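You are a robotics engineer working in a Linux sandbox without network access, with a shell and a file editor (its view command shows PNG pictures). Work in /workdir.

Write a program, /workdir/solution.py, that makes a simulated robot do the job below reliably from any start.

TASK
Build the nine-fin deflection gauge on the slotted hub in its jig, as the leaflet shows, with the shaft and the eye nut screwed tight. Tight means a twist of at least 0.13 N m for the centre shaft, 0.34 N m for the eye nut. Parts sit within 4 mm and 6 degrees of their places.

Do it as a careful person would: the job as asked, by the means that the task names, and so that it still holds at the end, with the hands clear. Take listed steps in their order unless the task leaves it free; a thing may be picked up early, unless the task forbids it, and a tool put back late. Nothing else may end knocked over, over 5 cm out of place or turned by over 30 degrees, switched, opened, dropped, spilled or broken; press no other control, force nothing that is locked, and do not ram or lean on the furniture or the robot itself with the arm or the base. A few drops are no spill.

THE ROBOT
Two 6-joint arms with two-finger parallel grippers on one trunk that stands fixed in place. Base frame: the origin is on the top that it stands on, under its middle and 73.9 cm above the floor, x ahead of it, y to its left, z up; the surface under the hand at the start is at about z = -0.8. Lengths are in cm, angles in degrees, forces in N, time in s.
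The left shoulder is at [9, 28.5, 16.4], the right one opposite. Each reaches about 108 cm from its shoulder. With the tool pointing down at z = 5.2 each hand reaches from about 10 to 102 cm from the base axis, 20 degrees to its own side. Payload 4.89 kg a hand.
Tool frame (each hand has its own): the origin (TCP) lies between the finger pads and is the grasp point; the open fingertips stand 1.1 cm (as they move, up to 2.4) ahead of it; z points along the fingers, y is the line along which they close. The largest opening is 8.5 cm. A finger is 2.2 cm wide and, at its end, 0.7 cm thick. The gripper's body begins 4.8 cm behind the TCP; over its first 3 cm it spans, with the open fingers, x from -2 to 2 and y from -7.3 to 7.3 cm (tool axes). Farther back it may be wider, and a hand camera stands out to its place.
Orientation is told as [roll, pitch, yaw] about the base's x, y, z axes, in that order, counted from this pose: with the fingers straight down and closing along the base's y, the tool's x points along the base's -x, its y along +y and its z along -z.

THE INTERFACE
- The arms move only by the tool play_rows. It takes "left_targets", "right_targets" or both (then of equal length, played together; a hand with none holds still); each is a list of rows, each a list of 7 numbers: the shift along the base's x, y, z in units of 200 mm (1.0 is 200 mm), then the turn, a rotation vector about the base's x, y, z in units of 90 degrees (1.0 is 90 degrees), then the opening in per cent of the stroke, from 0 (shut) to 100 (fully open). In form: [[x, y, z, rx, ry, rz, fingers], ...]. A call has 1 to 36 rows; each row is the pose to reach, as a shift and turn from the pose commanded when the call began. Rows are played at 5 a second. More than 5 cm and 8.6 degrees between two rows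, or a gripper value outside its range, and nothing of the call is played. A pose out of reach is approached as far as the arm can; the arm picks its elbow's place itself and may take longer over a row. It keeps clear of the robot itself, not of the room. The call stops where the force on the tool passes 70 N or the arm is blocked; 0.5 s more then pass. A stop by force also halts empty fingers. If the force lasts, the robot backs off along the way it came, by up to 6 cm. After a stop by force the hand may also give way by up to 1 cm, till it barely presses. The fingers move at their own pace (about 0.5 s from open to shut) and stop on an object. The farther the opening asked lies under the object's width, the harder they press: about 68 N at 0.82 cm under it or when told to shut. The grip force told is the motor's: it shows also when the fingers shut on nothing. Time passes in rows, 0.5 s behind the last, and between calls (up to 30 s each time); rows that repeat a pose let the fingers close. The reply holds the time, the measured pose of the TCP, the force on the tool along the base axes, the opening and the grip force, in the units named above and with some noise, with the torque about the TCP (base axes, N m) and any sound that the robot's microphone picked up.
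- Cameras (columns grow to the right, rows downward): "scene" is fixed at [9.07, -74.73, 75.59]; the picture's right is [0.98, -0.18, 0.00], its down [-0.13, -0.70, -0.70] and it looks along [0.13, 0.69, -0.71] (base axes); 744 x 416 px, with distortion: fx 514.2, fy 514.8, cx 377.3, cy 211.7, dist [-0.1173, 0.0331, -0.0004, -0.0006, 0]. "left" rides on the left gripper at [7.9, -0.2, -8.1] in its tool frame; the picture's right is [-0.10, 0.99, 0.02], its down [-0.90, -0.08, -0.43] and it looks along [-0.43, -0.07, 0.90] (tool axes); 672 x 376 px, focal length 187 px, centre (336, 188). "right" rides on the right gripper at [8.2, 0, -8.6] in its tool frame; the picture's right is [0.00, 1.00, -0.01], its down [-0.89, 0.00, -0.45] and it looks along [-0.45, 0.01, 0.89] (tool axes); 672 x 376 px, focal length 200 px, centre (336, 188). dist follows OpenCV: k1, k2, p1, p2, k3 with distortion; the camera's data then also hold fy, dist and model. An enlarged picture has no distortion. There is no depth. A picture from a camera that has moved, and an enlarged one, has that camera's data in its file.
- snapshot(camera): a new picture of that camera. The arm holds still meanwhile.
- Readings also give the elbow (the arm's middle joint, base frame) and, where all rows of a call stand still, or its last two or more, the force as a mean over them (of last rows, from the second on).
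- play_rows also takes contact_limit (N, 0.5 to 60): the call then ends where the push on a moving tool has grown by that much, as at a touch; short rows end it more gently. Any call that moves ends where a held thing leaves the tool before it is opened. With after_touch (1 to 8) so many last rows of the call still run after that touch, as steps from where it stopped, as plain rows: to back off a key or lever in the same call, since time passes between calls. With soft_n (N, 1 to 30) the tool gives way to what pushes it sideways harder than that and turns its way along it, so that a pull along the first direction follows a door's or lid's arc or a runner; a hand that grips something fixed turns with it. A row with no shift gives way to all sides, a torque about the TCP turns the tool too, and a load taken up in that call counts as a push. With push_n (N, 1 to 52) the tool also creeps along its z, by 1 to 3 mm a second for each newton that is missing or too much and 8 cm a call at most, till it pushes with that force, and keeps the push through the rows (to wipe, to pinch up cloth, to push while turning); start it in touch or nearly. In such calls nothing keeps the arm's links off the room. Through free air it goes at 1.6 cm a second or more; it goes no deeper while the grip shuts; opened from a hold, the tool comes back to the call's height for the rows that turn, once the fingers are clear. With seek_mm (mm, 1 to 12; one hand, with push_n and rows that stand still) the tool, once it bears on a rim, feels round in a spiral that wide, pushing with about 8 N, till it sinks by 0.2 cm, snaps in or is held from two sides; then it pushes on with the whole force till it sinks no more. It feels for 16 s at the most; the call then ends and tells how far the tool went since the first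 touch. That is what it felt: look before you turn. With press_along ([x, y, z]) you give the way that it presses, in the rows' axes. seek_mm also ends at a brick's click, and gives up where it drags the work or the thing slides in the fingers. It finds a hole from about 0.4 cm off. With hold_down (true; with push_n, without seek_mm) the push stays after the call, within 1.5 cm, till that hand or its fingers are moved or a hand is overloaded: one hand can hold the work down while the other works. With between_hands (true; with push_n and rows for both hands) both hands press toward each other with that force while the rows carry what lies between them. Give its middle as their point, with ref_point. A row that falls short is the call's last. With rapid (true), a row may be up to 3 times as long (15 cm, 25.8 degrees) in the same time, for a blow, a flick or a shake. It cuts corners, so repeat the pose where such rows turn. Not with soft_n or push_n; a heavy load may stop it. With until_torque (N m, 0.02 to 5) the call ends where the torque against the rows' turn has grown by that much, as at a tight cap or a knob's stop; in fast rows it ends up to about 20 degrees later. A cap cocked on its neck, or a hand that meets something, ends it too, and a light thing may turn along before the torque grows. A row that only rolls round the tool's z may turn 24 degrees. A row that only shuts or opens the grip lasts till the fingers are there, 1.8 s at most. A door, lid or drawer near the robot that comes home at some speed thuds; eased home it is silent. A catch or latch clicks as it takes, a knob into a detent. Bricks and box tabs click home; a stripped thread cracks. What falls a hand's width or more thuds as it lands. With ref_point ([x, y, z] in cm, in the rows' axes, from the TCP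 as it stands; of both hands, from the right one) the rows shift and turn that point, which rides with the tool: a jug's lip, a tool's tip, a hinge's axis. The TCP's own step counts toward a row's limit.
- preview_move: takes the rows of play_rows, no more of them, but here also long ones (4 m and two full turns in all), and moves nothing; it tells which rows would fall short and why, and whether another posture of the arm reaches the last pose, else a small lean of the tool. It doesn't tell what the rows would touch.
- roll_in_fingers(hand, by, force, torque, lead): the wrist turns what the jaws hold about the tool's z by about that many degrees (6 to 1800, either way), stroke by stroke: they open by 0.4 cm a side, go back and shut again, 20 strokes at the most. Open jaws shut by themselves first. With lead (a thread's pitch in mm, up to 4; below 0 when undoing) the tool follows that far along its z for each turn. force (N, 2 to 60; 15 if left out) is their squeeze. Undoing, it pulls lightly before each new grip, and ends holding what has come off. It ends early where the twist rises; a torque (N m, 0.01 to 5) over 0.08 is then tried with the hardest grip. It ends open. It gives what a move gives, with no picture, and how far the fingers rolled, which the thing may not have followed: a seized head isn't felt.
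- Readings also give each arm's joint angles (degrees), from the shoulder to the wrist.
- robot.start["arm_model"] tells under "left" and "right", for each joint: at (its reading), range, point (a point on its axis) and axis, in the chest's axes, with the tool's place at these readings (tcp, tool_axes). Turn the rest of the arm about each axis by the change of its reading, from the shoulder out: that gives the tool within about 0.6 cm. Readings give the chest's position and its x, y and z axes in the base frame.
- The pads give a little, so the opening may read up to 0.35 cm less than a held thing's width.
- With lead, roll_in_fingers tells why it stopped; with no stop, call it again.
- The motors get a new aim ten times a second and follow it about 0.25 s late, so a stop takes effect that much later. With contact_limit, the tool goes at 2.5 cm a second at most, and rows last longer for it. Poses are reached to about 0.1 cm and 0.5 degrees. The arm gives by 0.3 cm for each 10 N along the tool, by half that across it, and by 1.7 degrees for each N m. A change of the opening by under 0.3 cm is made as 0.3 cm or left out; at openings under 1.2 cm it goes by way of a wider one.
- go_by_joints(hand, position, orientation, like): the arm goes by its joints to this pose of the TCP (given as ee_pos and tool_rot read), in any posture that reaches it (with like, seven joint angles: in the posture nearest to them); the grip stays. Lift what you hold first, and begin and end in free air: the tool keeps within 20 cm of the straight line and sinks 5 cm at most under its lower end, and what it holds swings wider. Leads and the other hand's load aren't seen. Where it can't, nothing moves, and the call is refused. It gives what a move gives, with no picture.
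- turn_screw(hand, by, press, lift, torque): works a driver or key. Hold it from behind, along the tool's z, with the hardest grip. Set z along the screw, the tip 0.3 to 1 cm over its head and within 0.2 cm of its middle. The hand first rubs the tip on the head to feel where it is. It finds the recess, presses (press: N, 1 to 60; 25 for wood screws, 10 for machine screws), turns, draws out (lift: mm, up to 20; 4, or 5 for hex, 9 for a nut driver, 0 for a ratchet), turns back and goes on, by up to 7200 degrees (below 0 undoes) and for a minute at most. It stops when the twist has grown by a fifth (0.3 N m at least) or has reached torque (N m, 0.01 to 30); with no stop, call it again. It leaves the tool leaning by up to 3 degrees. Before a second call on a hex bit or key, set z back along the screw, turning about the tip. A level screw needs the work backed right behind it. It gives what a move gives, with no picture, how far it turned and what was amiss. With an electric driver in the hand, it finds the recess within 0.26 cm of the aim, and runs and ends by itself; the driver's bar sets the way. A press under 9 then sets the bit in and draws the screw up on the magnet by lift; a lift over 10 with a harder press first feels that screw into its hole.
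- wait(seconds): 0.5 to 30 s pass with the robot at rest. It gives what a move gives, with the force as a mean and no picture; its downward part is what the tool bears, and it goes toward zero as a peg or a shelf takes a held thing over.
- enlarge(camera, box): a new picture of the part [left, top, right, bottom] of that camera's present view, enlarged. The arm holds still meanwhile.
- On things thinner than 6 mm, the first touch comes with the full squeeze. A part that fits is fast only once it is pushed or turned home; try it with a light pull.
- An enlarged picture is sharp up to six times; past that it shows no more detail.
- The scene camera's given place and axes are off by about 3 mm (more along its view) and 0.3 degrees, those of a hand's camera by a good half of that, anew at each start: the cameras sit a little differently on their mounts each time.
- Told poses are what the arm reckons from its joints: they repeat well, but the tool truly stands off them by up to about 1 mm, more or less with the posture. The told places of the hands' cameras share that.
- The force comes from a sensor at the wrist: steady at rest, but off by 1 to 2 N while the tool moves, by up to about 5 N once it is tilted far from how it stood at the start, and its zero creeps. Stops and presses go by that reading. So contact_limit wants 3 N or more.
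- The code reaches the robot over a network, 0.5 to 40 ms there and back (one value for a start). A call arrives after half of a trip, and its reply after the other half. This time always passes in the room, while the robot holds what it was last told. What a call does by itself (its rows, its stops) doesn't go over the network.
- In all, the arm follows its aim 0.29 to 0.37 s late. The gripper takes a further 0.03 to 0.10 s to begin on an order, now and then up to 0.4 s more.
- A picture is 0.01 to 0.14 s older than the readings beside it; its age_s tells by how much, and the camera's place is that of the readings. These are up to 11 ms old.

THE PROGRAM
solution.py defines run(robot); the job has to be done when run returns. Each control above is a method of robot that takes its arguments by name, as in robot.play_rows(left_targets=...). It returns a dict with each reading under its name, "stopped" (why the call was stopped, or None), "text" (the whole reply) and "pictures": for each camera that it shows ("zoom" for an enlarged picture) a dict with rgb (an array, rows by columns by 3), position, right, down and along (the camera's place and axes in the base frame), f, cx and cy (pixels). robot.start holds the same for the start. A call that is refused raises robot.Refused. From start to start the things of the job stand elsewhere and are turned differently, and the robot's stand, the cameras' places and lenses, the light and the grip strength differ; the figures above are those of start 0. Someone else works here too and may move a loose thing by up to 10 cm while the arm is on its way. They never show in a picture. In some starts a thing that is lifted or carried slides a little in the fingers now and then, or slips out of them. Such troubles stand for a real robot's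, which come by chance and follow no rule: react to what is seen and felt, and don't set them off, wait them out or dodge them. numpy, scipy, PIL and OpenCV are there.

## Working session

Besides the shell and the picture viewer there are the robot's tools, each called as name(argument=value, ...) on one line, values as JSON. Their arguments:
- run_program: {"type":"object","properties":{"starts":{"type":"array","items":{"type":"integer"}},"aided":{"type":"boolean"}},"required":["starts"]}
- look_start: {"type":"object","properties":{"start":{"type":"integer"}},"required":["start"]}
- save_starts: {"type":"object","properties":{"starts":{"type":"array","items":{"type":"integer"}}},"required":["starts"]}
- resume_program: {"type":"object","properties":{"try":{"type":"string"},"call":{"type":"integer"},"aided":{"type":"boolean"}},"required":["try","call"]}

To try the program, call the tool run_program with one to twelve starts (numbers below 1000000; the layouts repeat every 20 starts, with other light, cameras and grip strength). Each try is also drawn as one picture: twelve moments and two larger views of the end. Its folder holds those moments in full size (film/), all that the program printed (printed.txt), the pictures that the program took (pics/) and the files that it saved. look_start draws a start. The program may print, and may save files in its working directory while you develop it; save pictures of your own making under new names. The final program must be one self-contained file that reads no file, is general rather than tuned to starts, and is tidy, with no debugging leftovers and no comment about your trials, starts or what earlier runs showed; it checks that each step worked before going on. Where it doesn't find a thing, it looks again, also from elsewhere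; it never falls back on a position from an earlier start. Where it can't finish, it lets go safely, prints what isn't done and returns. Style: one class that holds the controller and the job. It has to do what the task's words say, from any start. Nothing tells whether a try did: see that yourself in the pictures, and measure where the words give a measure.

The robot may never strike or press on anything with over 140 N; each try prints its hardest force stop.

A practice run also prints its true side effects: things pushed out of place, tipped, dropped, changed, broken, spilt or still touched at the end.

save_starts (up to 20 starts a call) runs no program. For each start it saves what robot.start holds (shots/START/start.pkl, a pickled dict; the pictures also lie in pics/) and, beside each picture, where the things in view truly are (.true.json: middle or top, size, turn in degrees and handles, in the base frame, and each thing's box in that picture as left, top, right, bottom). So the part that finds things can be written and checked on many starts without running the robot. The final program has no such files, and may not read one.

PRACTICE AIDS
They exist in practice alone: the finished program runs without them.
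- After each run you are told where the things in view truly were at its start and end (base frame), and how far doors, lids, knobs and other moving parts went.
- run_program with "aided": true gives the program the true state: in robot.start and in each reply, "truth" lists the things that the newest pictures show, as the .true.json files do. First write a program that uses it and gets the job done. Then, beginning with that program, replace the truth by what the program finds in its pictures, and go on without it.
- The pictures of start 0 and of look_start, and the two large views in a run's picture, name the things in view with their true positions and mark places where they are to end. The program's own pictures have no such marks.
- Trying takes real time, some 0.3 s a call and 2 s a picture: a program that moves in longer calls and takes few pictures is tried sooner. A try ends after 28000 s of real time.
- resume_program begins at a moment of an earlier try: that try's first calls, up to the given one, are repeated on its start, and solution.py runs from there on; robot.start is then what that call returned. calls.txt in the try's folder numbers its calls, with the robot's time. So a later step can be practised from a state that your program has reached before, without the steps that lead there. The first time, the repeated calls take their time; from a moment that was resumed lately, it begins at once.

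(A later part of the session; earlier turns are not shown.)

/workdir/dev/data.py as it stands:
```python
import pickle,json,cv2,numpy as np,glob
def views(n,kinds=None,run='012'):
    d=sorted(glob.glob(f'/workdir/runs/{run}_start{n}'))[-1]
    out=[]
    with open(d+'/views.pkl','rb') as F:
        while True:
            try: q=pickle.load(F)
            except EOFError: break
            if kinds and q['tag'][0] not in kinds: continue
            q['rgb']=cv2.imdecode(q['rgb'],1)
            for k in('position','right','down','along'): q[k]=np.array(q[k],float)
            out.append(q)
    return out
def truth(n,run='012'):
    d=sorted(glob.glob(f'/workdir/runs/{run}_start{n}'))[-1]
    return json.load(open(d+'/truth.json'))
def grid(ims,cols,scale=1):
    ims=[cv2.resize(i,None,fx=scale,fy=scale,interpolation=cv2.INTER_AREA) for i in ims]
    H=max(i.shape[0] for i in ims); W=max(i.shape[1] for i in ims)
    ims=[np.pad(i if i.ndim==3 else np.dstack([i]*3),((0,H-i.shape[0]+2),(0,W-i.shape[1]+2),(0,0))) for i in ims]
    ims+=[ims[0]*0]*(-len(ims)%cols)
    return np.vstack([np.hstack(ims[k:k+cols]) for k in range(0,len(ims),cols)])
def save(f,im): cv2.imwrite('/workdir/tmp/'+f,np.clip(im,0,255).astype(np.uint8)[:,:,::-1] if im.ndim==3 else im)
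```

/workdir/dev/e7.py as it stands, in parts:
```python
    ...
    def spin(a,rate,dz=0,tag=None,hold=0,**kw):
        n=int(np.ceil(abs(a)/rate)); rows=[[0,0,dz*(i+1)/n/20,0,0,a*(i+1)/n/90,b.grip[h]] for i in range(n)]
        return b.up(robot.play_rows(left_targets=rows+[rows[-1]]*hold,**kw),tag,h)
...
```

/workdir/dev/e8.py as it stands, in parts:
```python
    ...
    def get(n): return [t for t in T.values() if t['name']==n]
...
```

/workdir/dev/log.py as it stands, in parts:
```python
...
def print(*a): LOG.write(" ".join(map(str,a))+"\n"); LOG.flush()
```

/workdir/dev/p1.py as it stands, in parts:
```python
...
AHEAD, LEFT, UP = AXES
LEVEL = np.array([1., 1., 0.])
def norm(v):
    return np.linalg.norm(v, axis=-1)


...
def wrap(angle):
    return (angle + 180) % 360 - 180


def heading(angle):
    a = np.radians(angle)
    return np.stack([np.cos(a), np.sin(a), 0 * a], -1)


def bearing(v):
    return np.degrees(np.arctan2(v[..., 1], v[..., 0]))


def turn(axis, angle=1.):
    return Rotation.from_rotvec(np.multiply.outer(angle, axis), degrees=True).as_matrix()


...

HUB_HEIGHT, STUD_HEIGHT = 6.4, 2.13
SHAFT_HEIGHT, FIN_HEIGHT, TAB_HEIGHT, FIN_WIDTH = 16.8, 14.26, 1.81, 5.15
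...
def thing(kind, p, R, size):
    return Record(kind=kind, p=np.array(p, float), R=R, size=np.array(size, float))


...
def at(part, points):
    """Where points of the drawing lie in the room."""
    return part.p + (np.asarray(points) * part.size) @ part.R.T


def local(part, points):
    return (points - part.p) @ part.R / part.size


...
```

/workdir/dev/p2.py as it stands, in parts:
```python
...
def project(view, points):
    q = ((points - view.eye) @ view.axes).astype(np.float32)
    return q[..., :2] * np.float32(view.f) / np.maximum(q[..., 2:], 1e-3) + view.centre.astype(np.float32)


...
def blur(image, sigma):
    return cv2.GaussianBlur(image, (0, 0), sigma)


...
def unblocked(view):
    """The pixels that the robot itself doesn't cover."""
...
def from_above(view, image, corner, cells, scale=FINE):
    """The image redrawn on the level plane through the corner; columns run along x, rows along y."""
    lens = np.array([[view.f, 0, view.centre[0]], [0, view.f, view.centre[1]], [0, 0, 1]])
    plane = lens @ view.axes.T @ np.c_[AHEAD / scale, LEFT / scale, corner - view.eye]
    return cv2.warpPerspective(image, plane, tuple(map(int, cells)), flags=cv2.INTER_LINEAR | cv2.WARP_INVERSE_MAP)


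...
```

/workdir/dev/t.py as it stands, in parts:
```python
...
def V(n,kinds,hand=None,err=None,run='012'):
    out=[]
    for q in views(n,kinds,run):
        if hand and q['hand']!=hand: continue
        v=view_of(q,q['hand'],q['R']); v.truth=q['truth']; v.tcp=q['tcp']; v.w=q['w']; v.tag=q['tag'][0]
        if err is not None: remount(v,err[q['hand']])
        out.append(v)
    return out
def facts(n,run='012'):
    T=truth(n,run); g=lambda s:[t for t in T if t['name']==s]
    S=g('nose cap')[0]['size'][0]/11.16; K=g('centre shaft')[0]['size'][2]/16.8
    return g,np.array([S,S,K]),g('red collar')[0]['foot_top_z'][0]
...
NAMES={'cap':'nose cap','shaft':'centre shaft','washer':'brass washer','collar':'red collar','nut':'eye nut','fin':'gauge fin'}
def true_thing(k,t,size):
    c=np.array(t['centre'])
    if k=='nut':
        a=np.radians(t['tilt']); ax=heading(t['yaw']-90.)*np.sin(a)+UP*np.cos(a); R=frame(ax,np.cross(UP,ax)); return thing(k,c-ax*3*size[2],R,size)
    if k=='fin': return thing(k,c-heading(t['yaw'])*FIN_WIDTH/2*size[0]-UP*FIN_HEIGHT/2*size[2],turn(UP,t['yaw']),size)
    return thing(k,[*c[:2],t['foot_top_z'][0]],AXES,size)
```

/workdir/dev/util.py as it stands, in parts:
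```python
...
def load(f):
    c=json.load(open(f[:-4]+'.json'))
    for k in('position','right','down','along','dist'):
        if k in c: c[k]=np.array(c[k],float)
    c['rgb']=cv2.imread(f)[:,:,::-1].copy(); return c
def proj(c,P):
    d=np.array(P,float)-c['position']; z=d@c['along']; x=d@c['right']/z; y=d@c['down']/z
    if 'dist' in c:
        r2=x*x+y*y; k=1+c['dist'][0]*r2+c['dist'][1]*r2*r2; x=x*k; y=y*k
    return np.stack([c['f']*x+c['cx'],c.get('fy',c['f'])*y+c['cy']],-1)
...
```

```bash
cd /workdir
cat > dev/p3.py <<'E'
# ---------------------------------------------------------------- the arms

HANDS = ('left', 'right')
OTHER = {'left': 'right', 'right': 'left'}
INWARD = {'left': -1, 'right': 1}
SHOULDER = {hand: np.array([6., -42. * INWARD[hand], 16.4]) for hand in HANDS}
UPPER_ARM, FOREARM, WRIST_ASIDE, WRIST_AHEAD, TOOL_LENGTH = 42.5, 39.2, 13.4, 10., 24.2
STROKE = 8.5
FINGERS_DOWN = np.diag([-1., 1., -1.])


def downward(yaw, tilt=0.):
    return turn(UP, yaw) @ turn(LEFT, tilt) @ FINGERS_DOWN


def fingertip(opening):
    """How far the fingertips stand ahead of the TCP."""
    return np.sqrt(5.7 ** 2 - (opening / 2 - .62) ** 2) - 3.3


def posture(hand, p, R):
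    """A pose in the arm's own terms: azimuth, stretch, height, and the wrist's pitch, roll and spin."""
    wrist = p - TOOL_LENGTH * R[:, 2] - SHOULDER[hand]
    radius = max(norm(wrist[:2]), WRIST_ASIDE + .1)
    azimuth = bearing(wrist) - INWARD[hand] * np.degrees(np.arcsin(WRIST_ASIDE / radius))
    angles = Rotation.from_matrix(turn(UP, -azimuth) @ R @ FINGERS_DOWN).as_euler('YXZ', degrees=True)
    return np.r_[wrap(azimuth), np.sqrt(radius ** 2 - WRIST_ASIDE ** 2), p[2], angles]


def poses(hand, q):
    """The tool's places and axes for rows of postures."""
    R = turn(UP, q[:, 0]) @ Rotation.from_euler('YXZ', q[:, 3:], degrees=True).as_matrix() @ FINGERS_DOWN
    p = SHOULDER[hand] + q[:, 1:2] * heading(q[:, 0]) + WRIST_ASIDE * heading(q[:, 0] + 90 * INWARD[hand])
    return (p + TOOL_LENGTH * R[:, :, 2]) * LEVEL + q[:, 2:3] * UP, R


def wrist_in_plane(q):
    """How far ahead of and above the shoulder the forearm ends."""
    pitch, roll = np.radians(q[:, 3:5].T)
    return (q[:, 1] - WRIST_AHEAD * np.cos(pitch),
            q[:, 2] + TOOL_LENGTH * np.cos(pitch) * np.cos(roll) + WRIST_AHEAD * np.sin(pitch) - SHOULDER['left'][2])


def overreach(q):
    ahead, above = wrist_in_plane(q)
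    return np.maximum(ahead - np.sqrt(np.maximum((UPPER_ARM + FOREARM - .7) ** 2 - above ** 2, 0)), 0)


def arm_angles(q):
    """The upper arm's lean and the elbow's bend."""
    ahead, above = wrist_in_plane(q)
    span = np.clip(np.hypot(ahead, above), 4, UPPER_ARM + FOREARM - 1e-6)
    lean = np.arctan2(ahead, above) - np.arccos((span ** 2 + UPPER_ARM ** 2 - FOREARM ** 2) / (2 * span * UPPER_ARM))
    return np.degrees([lean, np.arccos((span ** 2 - UPPER_ARM ** 2 - FOREARM ** 2) / (2 * UPPER_ARM * FOREARM))])


def hand_balls(opening):
    """Balls that fill the fingers (first), the gripper and its camera, in the tool's axes."""
    tip, half = fingertip(opening), opening / 2
    fingers = [(x * (1.1 - r), y * (half + r), tip - back, r) for x, y, (back, r) in
               product((1, -1), (1, -1), ((.4, .4), (1.2, .5), (2.2, .65), (3.3, .7)))]
    links = [(0, y * across, z, r) for y, (across, z, r) in
             product((1, -1), ((half + 1.9, tip - 4.6, 1.4), (2.9 + .6 * half, tip - 6.6, 1.9),
                               (4.2 + .25 * half, -7, 2), (1.5, -6.8, 2), (4.3, -9.5, 2)))]
    body = [(0, 0, -11.5, 4), (0, 0, -15, 4.4), (0, 0, -19, 4.2), (0, 0, -24.2, 4.5), (8, 0, -8.6, 2.1), (5.5, 0, -11, 1.8)]
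    return np.array(fingers + links + body)


FINGERS, LOWER_ARM, TRUNK = np.s_[:16], np.s_[:39], np.s_[-10:]
STAND = np.array([(0, 0, 1, 6), (0, 0, 8, 6)] + [(0, 0, z, 3.) for z in range(14, 100, 4)]
                 + [(6, y, z, 7.) for y in (42, -42) for z in (2, 9, 16)])


def arm_balls(hand, q, opening, load=np.zeros((0, 4))):
    """For rows of postures, balls that fill the arm from the fingertips to the shoulder, and its load."""
    p, R = poses(hand, q)
    out, aside = heading(q[:, 0]), heading(q[:, 0] + 90 * INWARD[hand])
    ahead, above = wrist_in_plane(q)
    lean = np.radians(arm_angles(q)[0])[:, None]
    wrist = SHOULDER[hand] + ahead[:, None] * out + above[:, None] * UP
    upper = UPPER_ARM * (np.sin(lean) * out + np.cos(lean) * UP)
    elbow = SHOULDER[hand] + upper
    links = ([((wrist + WRIST_ASIDE * aside + p - TOOL_LENGTH * R[:, :, 2]) / 2, 4.2)]
             + [(wrist + d * aside, 5) for d in (WRIST_ASIDE, 6.5, -.5)]
             + [(wrist + t * (elbow - wrist), 4.2) for t in np.arange(1, 7) / 7]
             + [(elbow + d * aside, 6) for d in (2.7, 14.5)]
             + [(SHOULDER[hand] + 13.8 * aside + t * upper, 5.2) for t in np.arange(1, 6) / 6]
             + [(SHOULDER[hand] + d * aside, 6) for d in (6, 11, 15.8)])
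    links = np.stack([np.c_[centre, np.full(len(q), r)] for centre, r in links], 1)

    def carried(balls):
        return np.concatenate([p[:, None] + balls[:, :3] @ R.transpose(0, 2, 1),
                               np.broadcast_to(balls[:, 3:], (len(q), len(balls), 1))], 2)
    return np.concatenate([carried(hand_balls(opening)), links], 1), carried(load)


def gaps(balls, others):
    """For each ball, the gap to the nearest of the others."""
    squares = (balls[..., :3] ** 2).sum(-1)[..., None] + (others[:, :3] ** 2).sum(1) - 2 * balls[..., :3] @ others[:, :3].T
    return (np.sqrt(abs(squares)) - others[:, 3]).min(-1) - balls[..., 3]


E
cat > tmp/t8.py <<'E'
exec(open('/workdir/dev/t.py').read())
import util
ims=[]
for n in (9,125,2):
    s=pickle.load(open(f'shots/{n}/start.pkl','rb')); c=s['pictures']['scene']; im=cv2.resize(c['rgb'],None,fx=1.3,fy=1.3)
    B=[STAND]
    for h in HANDS:
        R=Rotation.from_euler('xyz',s[h+'_tool_rot'],degrees=True).as_matrix()@FINGERS_DOWN; q=posture(h,np.array(s[h+'_ee_pos']),R)[None]
        print(q,arm_angles(q).T,s[h+'_joint angles']); B.append(arm_balls(h,q,8.5)[0][0])
    for b in np.concatenate(B):
        d=(b[:3]-c['position'])@c['along']
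        if d>10: cv2.circle(im,tuple(int(x*1.3) for x in util.proj(c,b[:3])),int(b[3]*c['f']/d*1.3),(0,255,0),1)
    ims.append(im)
def blind(v):
    v.blind=np.concatenate([arm_balls(v.hand,posture(v.hand,v.tcp,v.tool)[None],v.w)[0][0],STAND]); return v
v=blind(V(101,['wide'])[3]); a=v.rgb.copy(); a[...,1]=np.where(unblocked(v),a[...,1],a[...,1]//2+90)
v=blind(V(101,['held'])[3]); b=v.rgb.copy(); b[...,1]=np.where(unblocked(v),b[...,1],b[...,1]//2+90)
ims.append(cv2.resize(np.hstack([a,b[:,150:520]]),None,fx=.92,fy=.92))
save('a.png',grid(ims,2))
E
export OMP_NUM_THREADS=1; python3 tmp/t8.py
```

```text
[[ 19.798  21.045  32.29    0.      0.    -19.798]] [[-40.16  118.967]] [-19.7, -40.1, 0.0, 118.9, 78.8, 90.0, -19.7]
[[ 38.15  52.26  35.51   0.     0.   -38.15]] [[ 4.144 84.51 ]] [38.1, 4.1, 0.0, 84.5, 88.7, 90.0, 38.1]
[[-27.916  63.842  30.19    0.      0.     27.916]] [[20.218 72.547]] [27.9, 20.2, 0.0, 72.6, 92.8, 90.0, 27.9]
[[-5.804 16.899 35.34  -0.11  -0.089  5.804]] [[-45.009 115.527]] [-5.9, -45.0, 0.0, 115.5, 70.6, 90.1, -5.9]
[[ 11.214  40.13   27.4     0.      0.    -11.214]] [[-11.59  111.036]] [-11.2, -11.6, 0.0, 111.0, 99.4, 90.0, -11.3]
[[ 22.162  59.058  29.28   -0.038   0.093 -22.062]] [[13.727 82.443]] [22.1, 13.7, 0.0, 82.5, 96.2, 89.9, 22.1]
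```

View /workdir/tmp/a.png

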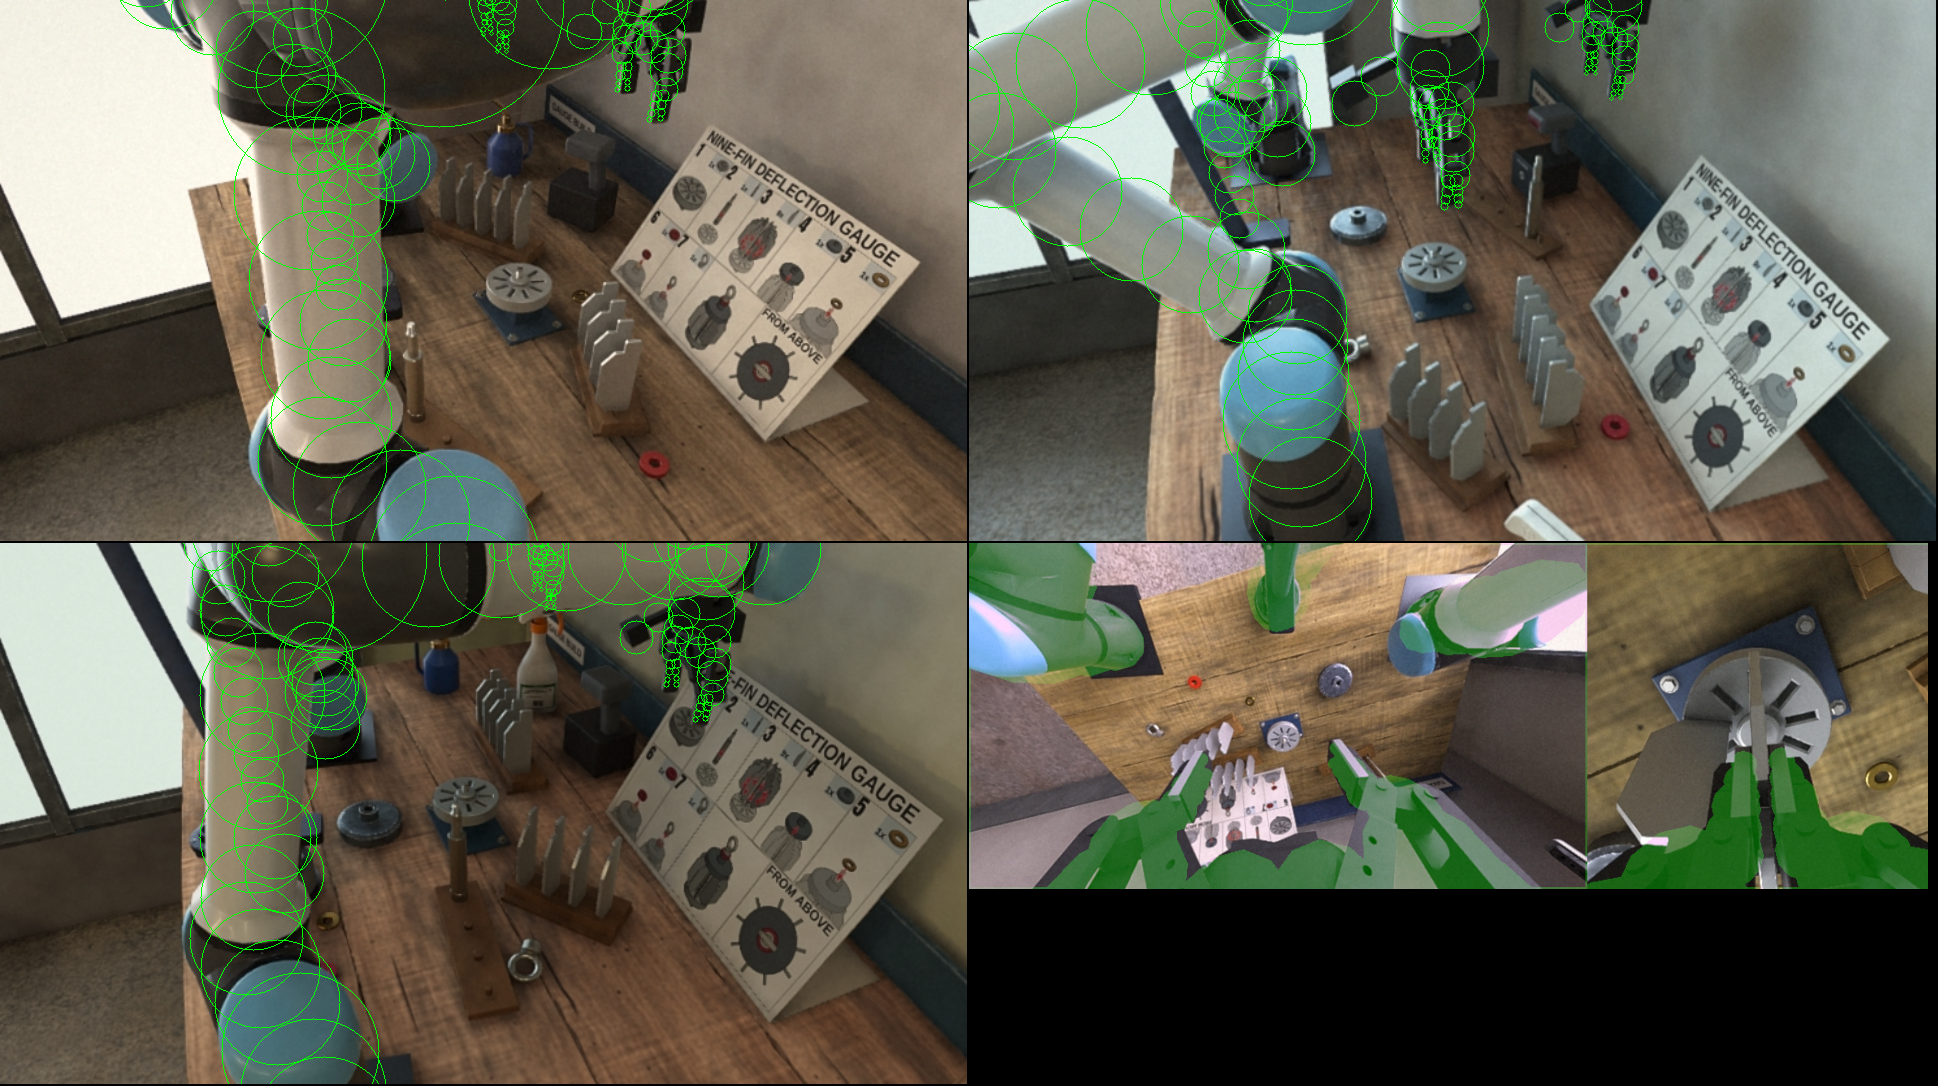

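```bash
cd /workdir && python3 - <<'E'
s=open('dev/p3.py').read()
s=s.replace("""    body = [(0, 0, -11.5, 4), (0, 0, -15, 4.4), (0, 0, -19, 4.2), (0, 0, -24.2, 4.5), (8, 0, -8.6, 2.1), (5.5, 0, -11, 1.8)]
""","""    body = [(0, 0, -12, 4), (0, 0, -15, 4.4), (0, 0, -19, 4.2), (0, 0, -24.2, 4.5),
            (8.2, 0, -9, 2.1), (5.5, 0, -12, 2), (-4.3, 0, -12.5, 2.2)]
""").replace("np.s_[:39]","np.s_[:43]").replace("[(0, 0, z, 3.) for z in range(14, 100, 4)]","[(2 - z / 5, 0, z, 3.) for z in range(14, 100, 4)]")
s+='''# ---------------------------------------------------------------- the room

CEILING = 36
CYLINDERS = {'hub': [(5.6, -6.3, 0), (1.6, 0, .7), (.5, 0, 2.2), (8.6, -6.3, -4.8)],
             'shaft': [(1.3, 0, 11.6), (.75, 11.6, 16.8)], 'cap': [(5.6, 0, 2.4), (1.6, 0, 4.1)],
             'washer': [(1.75, 0, .5)], 'collar': [(2.05, 0, .9)], 'nut': [(1.4, 0, 1.4)], 'spot': [(1, -1, 1)]}
BOXES = {'fin': [((0, -.3, 0), (2.3, .3, 14.3)), ((0, -.3, 2.2), (5.15, .3, 12.1))],
         'rack': [((-3, -2.9, -.8), (5.8, 2.9, 1.85))], 'nut': [((-2.3, -.5, 1.4), (2.3, .5, 5.9))]}


def block_gap(excess):
    return norm(np.maximum(excess, 0)) + np.minimum(excess.max(-1), 0)


def thing_gaps(balls, parts):
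    """For each ball, the gap to the nearest of these things, if that is under 6 cm."""
    flat = balls.reshape(-1, 4)
    gap = np.full(len(flat), 6.)
    for part in parts:
        near = np.flatnonzero(norm(flat[:, :3] - part.p) < 26 + flat[:, 3])
        q = (flat[near, :3] - part.p) @ part.R
        excesses = [np.c_[norm(q[:, :2]) - r * part.size[0], np.maximum(low * part.size[2] - q[:, 2], q[:, 2] - high * part.size[2])]
                    for r, low, high in CYLINDERS.get(part.kind, ())]
        excesses += [np.maximum(low * part.size - q, q - high * part.size) for low, high in BOXES.get(part.kind, ())]
        for excess in excesses:
            gap[near] = np.minimum(gap[near], block_gap(excess) - flat[near, 3])
    return gap.reshape(balls.shape[:-1])


def hulls(part):
    """The corners of the blocks that enclose the thing."""
    rim = heading(np.arange(12) * 30.)
    return ([at(part, np.concatenate([r * rim + z * UP for z in ends])) for r, *ends in CYLINDERS.get(part.kind, ())]
            + [at(part, list(product(*zip(*box)))) for box in BOXES.get(part.kind, ())])


def bare_wood(view, z):
    """The pixels that have the colour of the bench top."""
    red, green, blue = cv2.split(np.log(blur(view.rgb.astype(np.float32), .8) + 3))
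    hues = red - blue, green - (red + blue) / 2
    middle = np.array([5, -40, z]), (45, 80), 1
    valid = from_above(view, unblocked(view), *middle) > 0
    counts, *edges = np.histogram2d(*[from_above(view, hue, *middle)[valid] for hue in hues], 80, ((.1, 1.7), (-.4, .4)))
    cell = np.unravel_index(blur(counts, 2.5).argmax(), counts.shape)
    warm, tint = (hue - edge[i:i + 2].mean() for hue, edge, i in zip(hues, edges, cell))
    mask = ((warm > -.16) & (warm < .22) & (abs(tint) < .08)).astype(np.uint8)
    return cv2.morphologyEx(cv2.medianBlur(mask, 3), cv2.MORPH_OPEN, np.ones((5, 5))) * unblocked(view)


def room_map(views, z, parts):
    """From each 1 cm cell the distance to anything unknown, and from each column that to the bench's edge.

    A cell is free if any view shows bare bench through it.
    """
    floor, cells = CORNER + z * UP, EXTENT[:2]
    wood = sum(from_above(view, view.wood, floor, cells, 1) for view in views) >= 2
    labels = ndimage.label(ndimage.binary_opening(wood, iterations=2))[0]
    top = np.argwhere(labels == np.bincount(labels[labels > 0]).argmax())[:, ::-1]
    bench = cv2.fillConvexPoly(np.zeros(wood.shape, np.uint8), cv2.boxPoints(cv2.minAreaRect(top)).round().astype(np.int32), 1)
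    inside = ndimage.distance_transform_edt(bench) - ndimage.distance_transform_edt(1 - bench)
    rim = cv2.convexHull(np.argwhere(inside > 1.5)[:, ::-1])[:, 0]
    clear, covered = np.zeros((2, EXTENT[2], *wood.shape), np.uint8)
    for view in views:
        lens = np.array([[view.f, 0, view.centre[0]], [0, view.f, view.centre[1]], [0, 0, 1]])
        other = cv2.warpPerspective((inside > 1.5).astype(np.uint8), lens @ view.axes.T @ np.c_[AHEAD, LEFT, floor - view.eye],
                                    view.wood.shape[::-1]) * unblocked(view) * (1 - view.wood)
        for corners in (corners for part in parts for corners in hulls(part)):
            pixels = cv2.convexHull(np.clip(project(view, corners), -9999, 9999).round().astype(np.int32))
            cv2.polylines(cv2.fillConvexPoly(other, pixels, 0), [pixels], True, 0, 5)
        marks = np.dstack([cv2.erode(view.wood, None), other])
        for level in range(min(CEILING, int(view.eye[2] - z - 3))):
            layer = from_above(view, marks, floor + level * UP, cells, 1)
            clear[level] += layer[..., 0]
            covered[level] += layer[..., 1]
    taken = (clear == 0) & (covered >= 3)
    labels = ndimage.label(taken)[0]
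    taken = np.isin(labels, labels[0][taken[0]])
    taken[0] = False
    return Record(floor=floor, inside=inside, distance=ndimage.distance_transform_edt(~taken).astype(np.float32))


def room_gaps(room, balls):
    """For each ball, the gap to unknown things and that to the bench's edge, where a wall may stand."""
    cell = np.moveaxis(balls[..., 2::-1] - room.floor[::-1], -1, 0)
    return [ndimage.map_coordinates(grid, cell[-grid.ndim:], order=1, mode='nearest') - balls[..., 3]
            for grid in (room.distance, room.inside)]


'''
s=s.replace("    rim = cv2.convexHull(np.argwhere(inside > 1.5)[:, ::-1])[:, 0]\n","")
open('dev/p3.py','w').write(s)
s=open('dev/p1.py').read()
s=s.replace("HUB_HEIGHT, STUD_HEIGHT = 6.4, 2.13","HUB_HEIGHT, STUD_HEIGHT = 6.27, 2.17")
open('dev/p1.py','w').write(s)
s=open('dev/t.py').read()
s=s.replace("        out.append(v)\n","        v.blind=np.concatenate([arm_balls(v.hand,posture(v.hand,v.tcp,v.tool)[None],v.w)[0][0],arm_balls(OTHER[v.hand],posture(OTHER[v.hand],np.array([34,36.*INWARD[v.hand],40]),downward(0.))[None],8.5)[0][0],STAND]); v.blind=v.blind[norm(v.blind[:,:3]-v.eye)>v.blind[:,3]+1]\n        out.append(v)\n")
open('dev/t.py','w').write(s)
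E
cat > tmp/t9.py <<'E'
exec(open('/workdir/dev/t.py').read())
cal=pickle.load(open('tmp/cal.pkl','rb')); ims=[]
for n in (100,101,102,103,104,106,107,108,109):
    g,size,z0=facts(n); W=V(n,['wide'],err=cal[n]); t0=time.time()
    for v in W: v.wood=bare_wood(v,z0)
    parts=[true_thing(k,t,size) for k in NAMES for t in g(NAMES[k])]+[Record(**cal[n]['hubleft'])]
    parts+=[thing('rack',p.p,p.R,p.size) for p in parts if p.kind=='fin']
    room=room_map(W,z0,parts); print(n,'%.1f'%(time.time()-t0),[(local(min([p for p in parts if p.kind=='fin'],key=lambda p:norm(p.p-t['centre'])),np.array(t['centre']))).round(1) for t in g('fin holder')])
    H=((room.distance==0)*np.arange(50)[:,None,None]).max(0); im=cv2.applyColorMap((H*7).astype(np.uint8),cv2.COLORMAP_JET)[:,:,::-1].copy(); im[room.inside<0]//=3
    im=cv2.resize(im,None,fx=4,fy=4,interpolation=0)
    for t in truth(n):
        b=cv2.boxPoints((tuple((np.array(t['centre'][:2])-CORNER[:2]+.5)*4),tuple(np.array(t['size'][:2])*4),t['yaw'])); cv2.polylines(im,[b.astype(np.int32)],True,(255,255,255) if t['name'] not in list(NAMES.values())+['fin holder'] else (120,120,120),1)
    ims.append(im.transpose(1,0,2)[::-1,::-1])
save('a.png',grid(ims,3))
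E
export OMP_NUM_THREADS=1; python3 tmp/t9.py
```

```text
100 0.4 [array([1. , 2.2, 0.5])]Traceback (most recent call last):
  File "/workdir/tmp/t9.py", line 12, in <module>
    b=cv2.boxPoints((tuple((np.array(t['centre'][:2])-CORNER[:2]+.5)*4),tuple(np.array(t['size'][:2])*4),t['yaw'])); cv2.polylines(im,[b.astype(np.int32)],True,(255,255,255) if t['name'] not in list(NAMES.values())+['fin holder'] else (120,120,120),1)
                                                                                       ~^^^^^^^^
KeyError: 'size'
```

View /workdir/tmp/a.png

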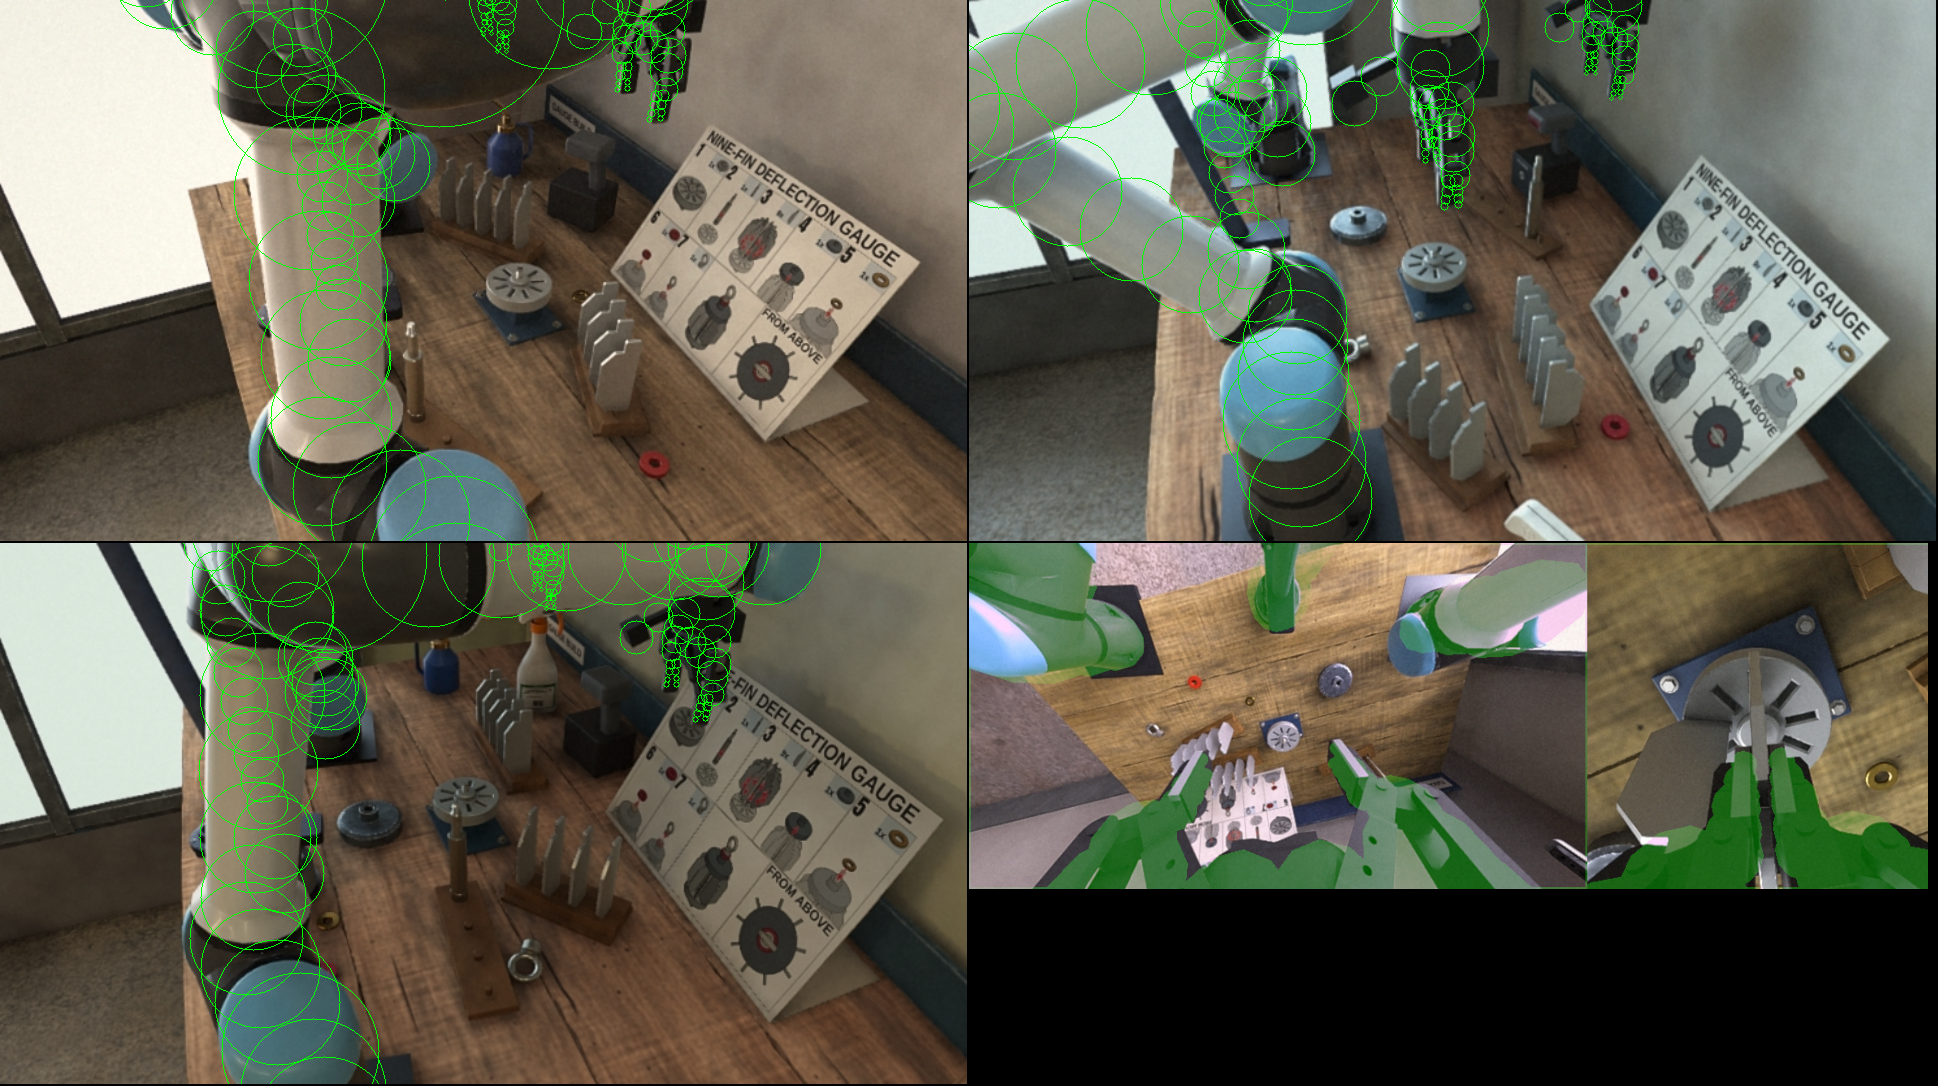

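```bash
cd /workdir && sed -i "s/    for t in truth(n):/    for t in [t for t in truth(n) if 'size' in t]:/" tmp/t9.py && sed -i "s/((-3, -2.9, -.8), (5.8, 2.9, 1.85))/((-3.2, -2.8, -.8), (5.4, 2.8, 1.85))/" dev/p3.py && export OMP_NUM_THREADS=1 && rm tmp/a.png && python3 tmp/t9.py
```

```text
100 0.4 [array([1. , 2.2, 0.5])]
101 0.3 [array([1.1, 0.1, 0.4]), array([ 1.1, -2.1,  0.4])]
102 0.3 [array([ 1.1, -2.1,  0.4]), array([1.1, 0.1, 0.4])]
103 0.3 [array([ 1.1, -2.1,  0.5]), array([ 1.1, -0. ,  0.5])]
104 0.3 [array([ 1.1, -2.2,  0.5]), array([ 1.2, -0. ,  0.5])]
106 0.3 []
107 0.3 [array([ 1.2, -2.1,  0.5]), array([1.1, 0.1, 0.5])]
108 0.3 [array([1.2, 0. , 0.6]), array([1.1, 2.2, 0.6])]
109 0.3 []
```

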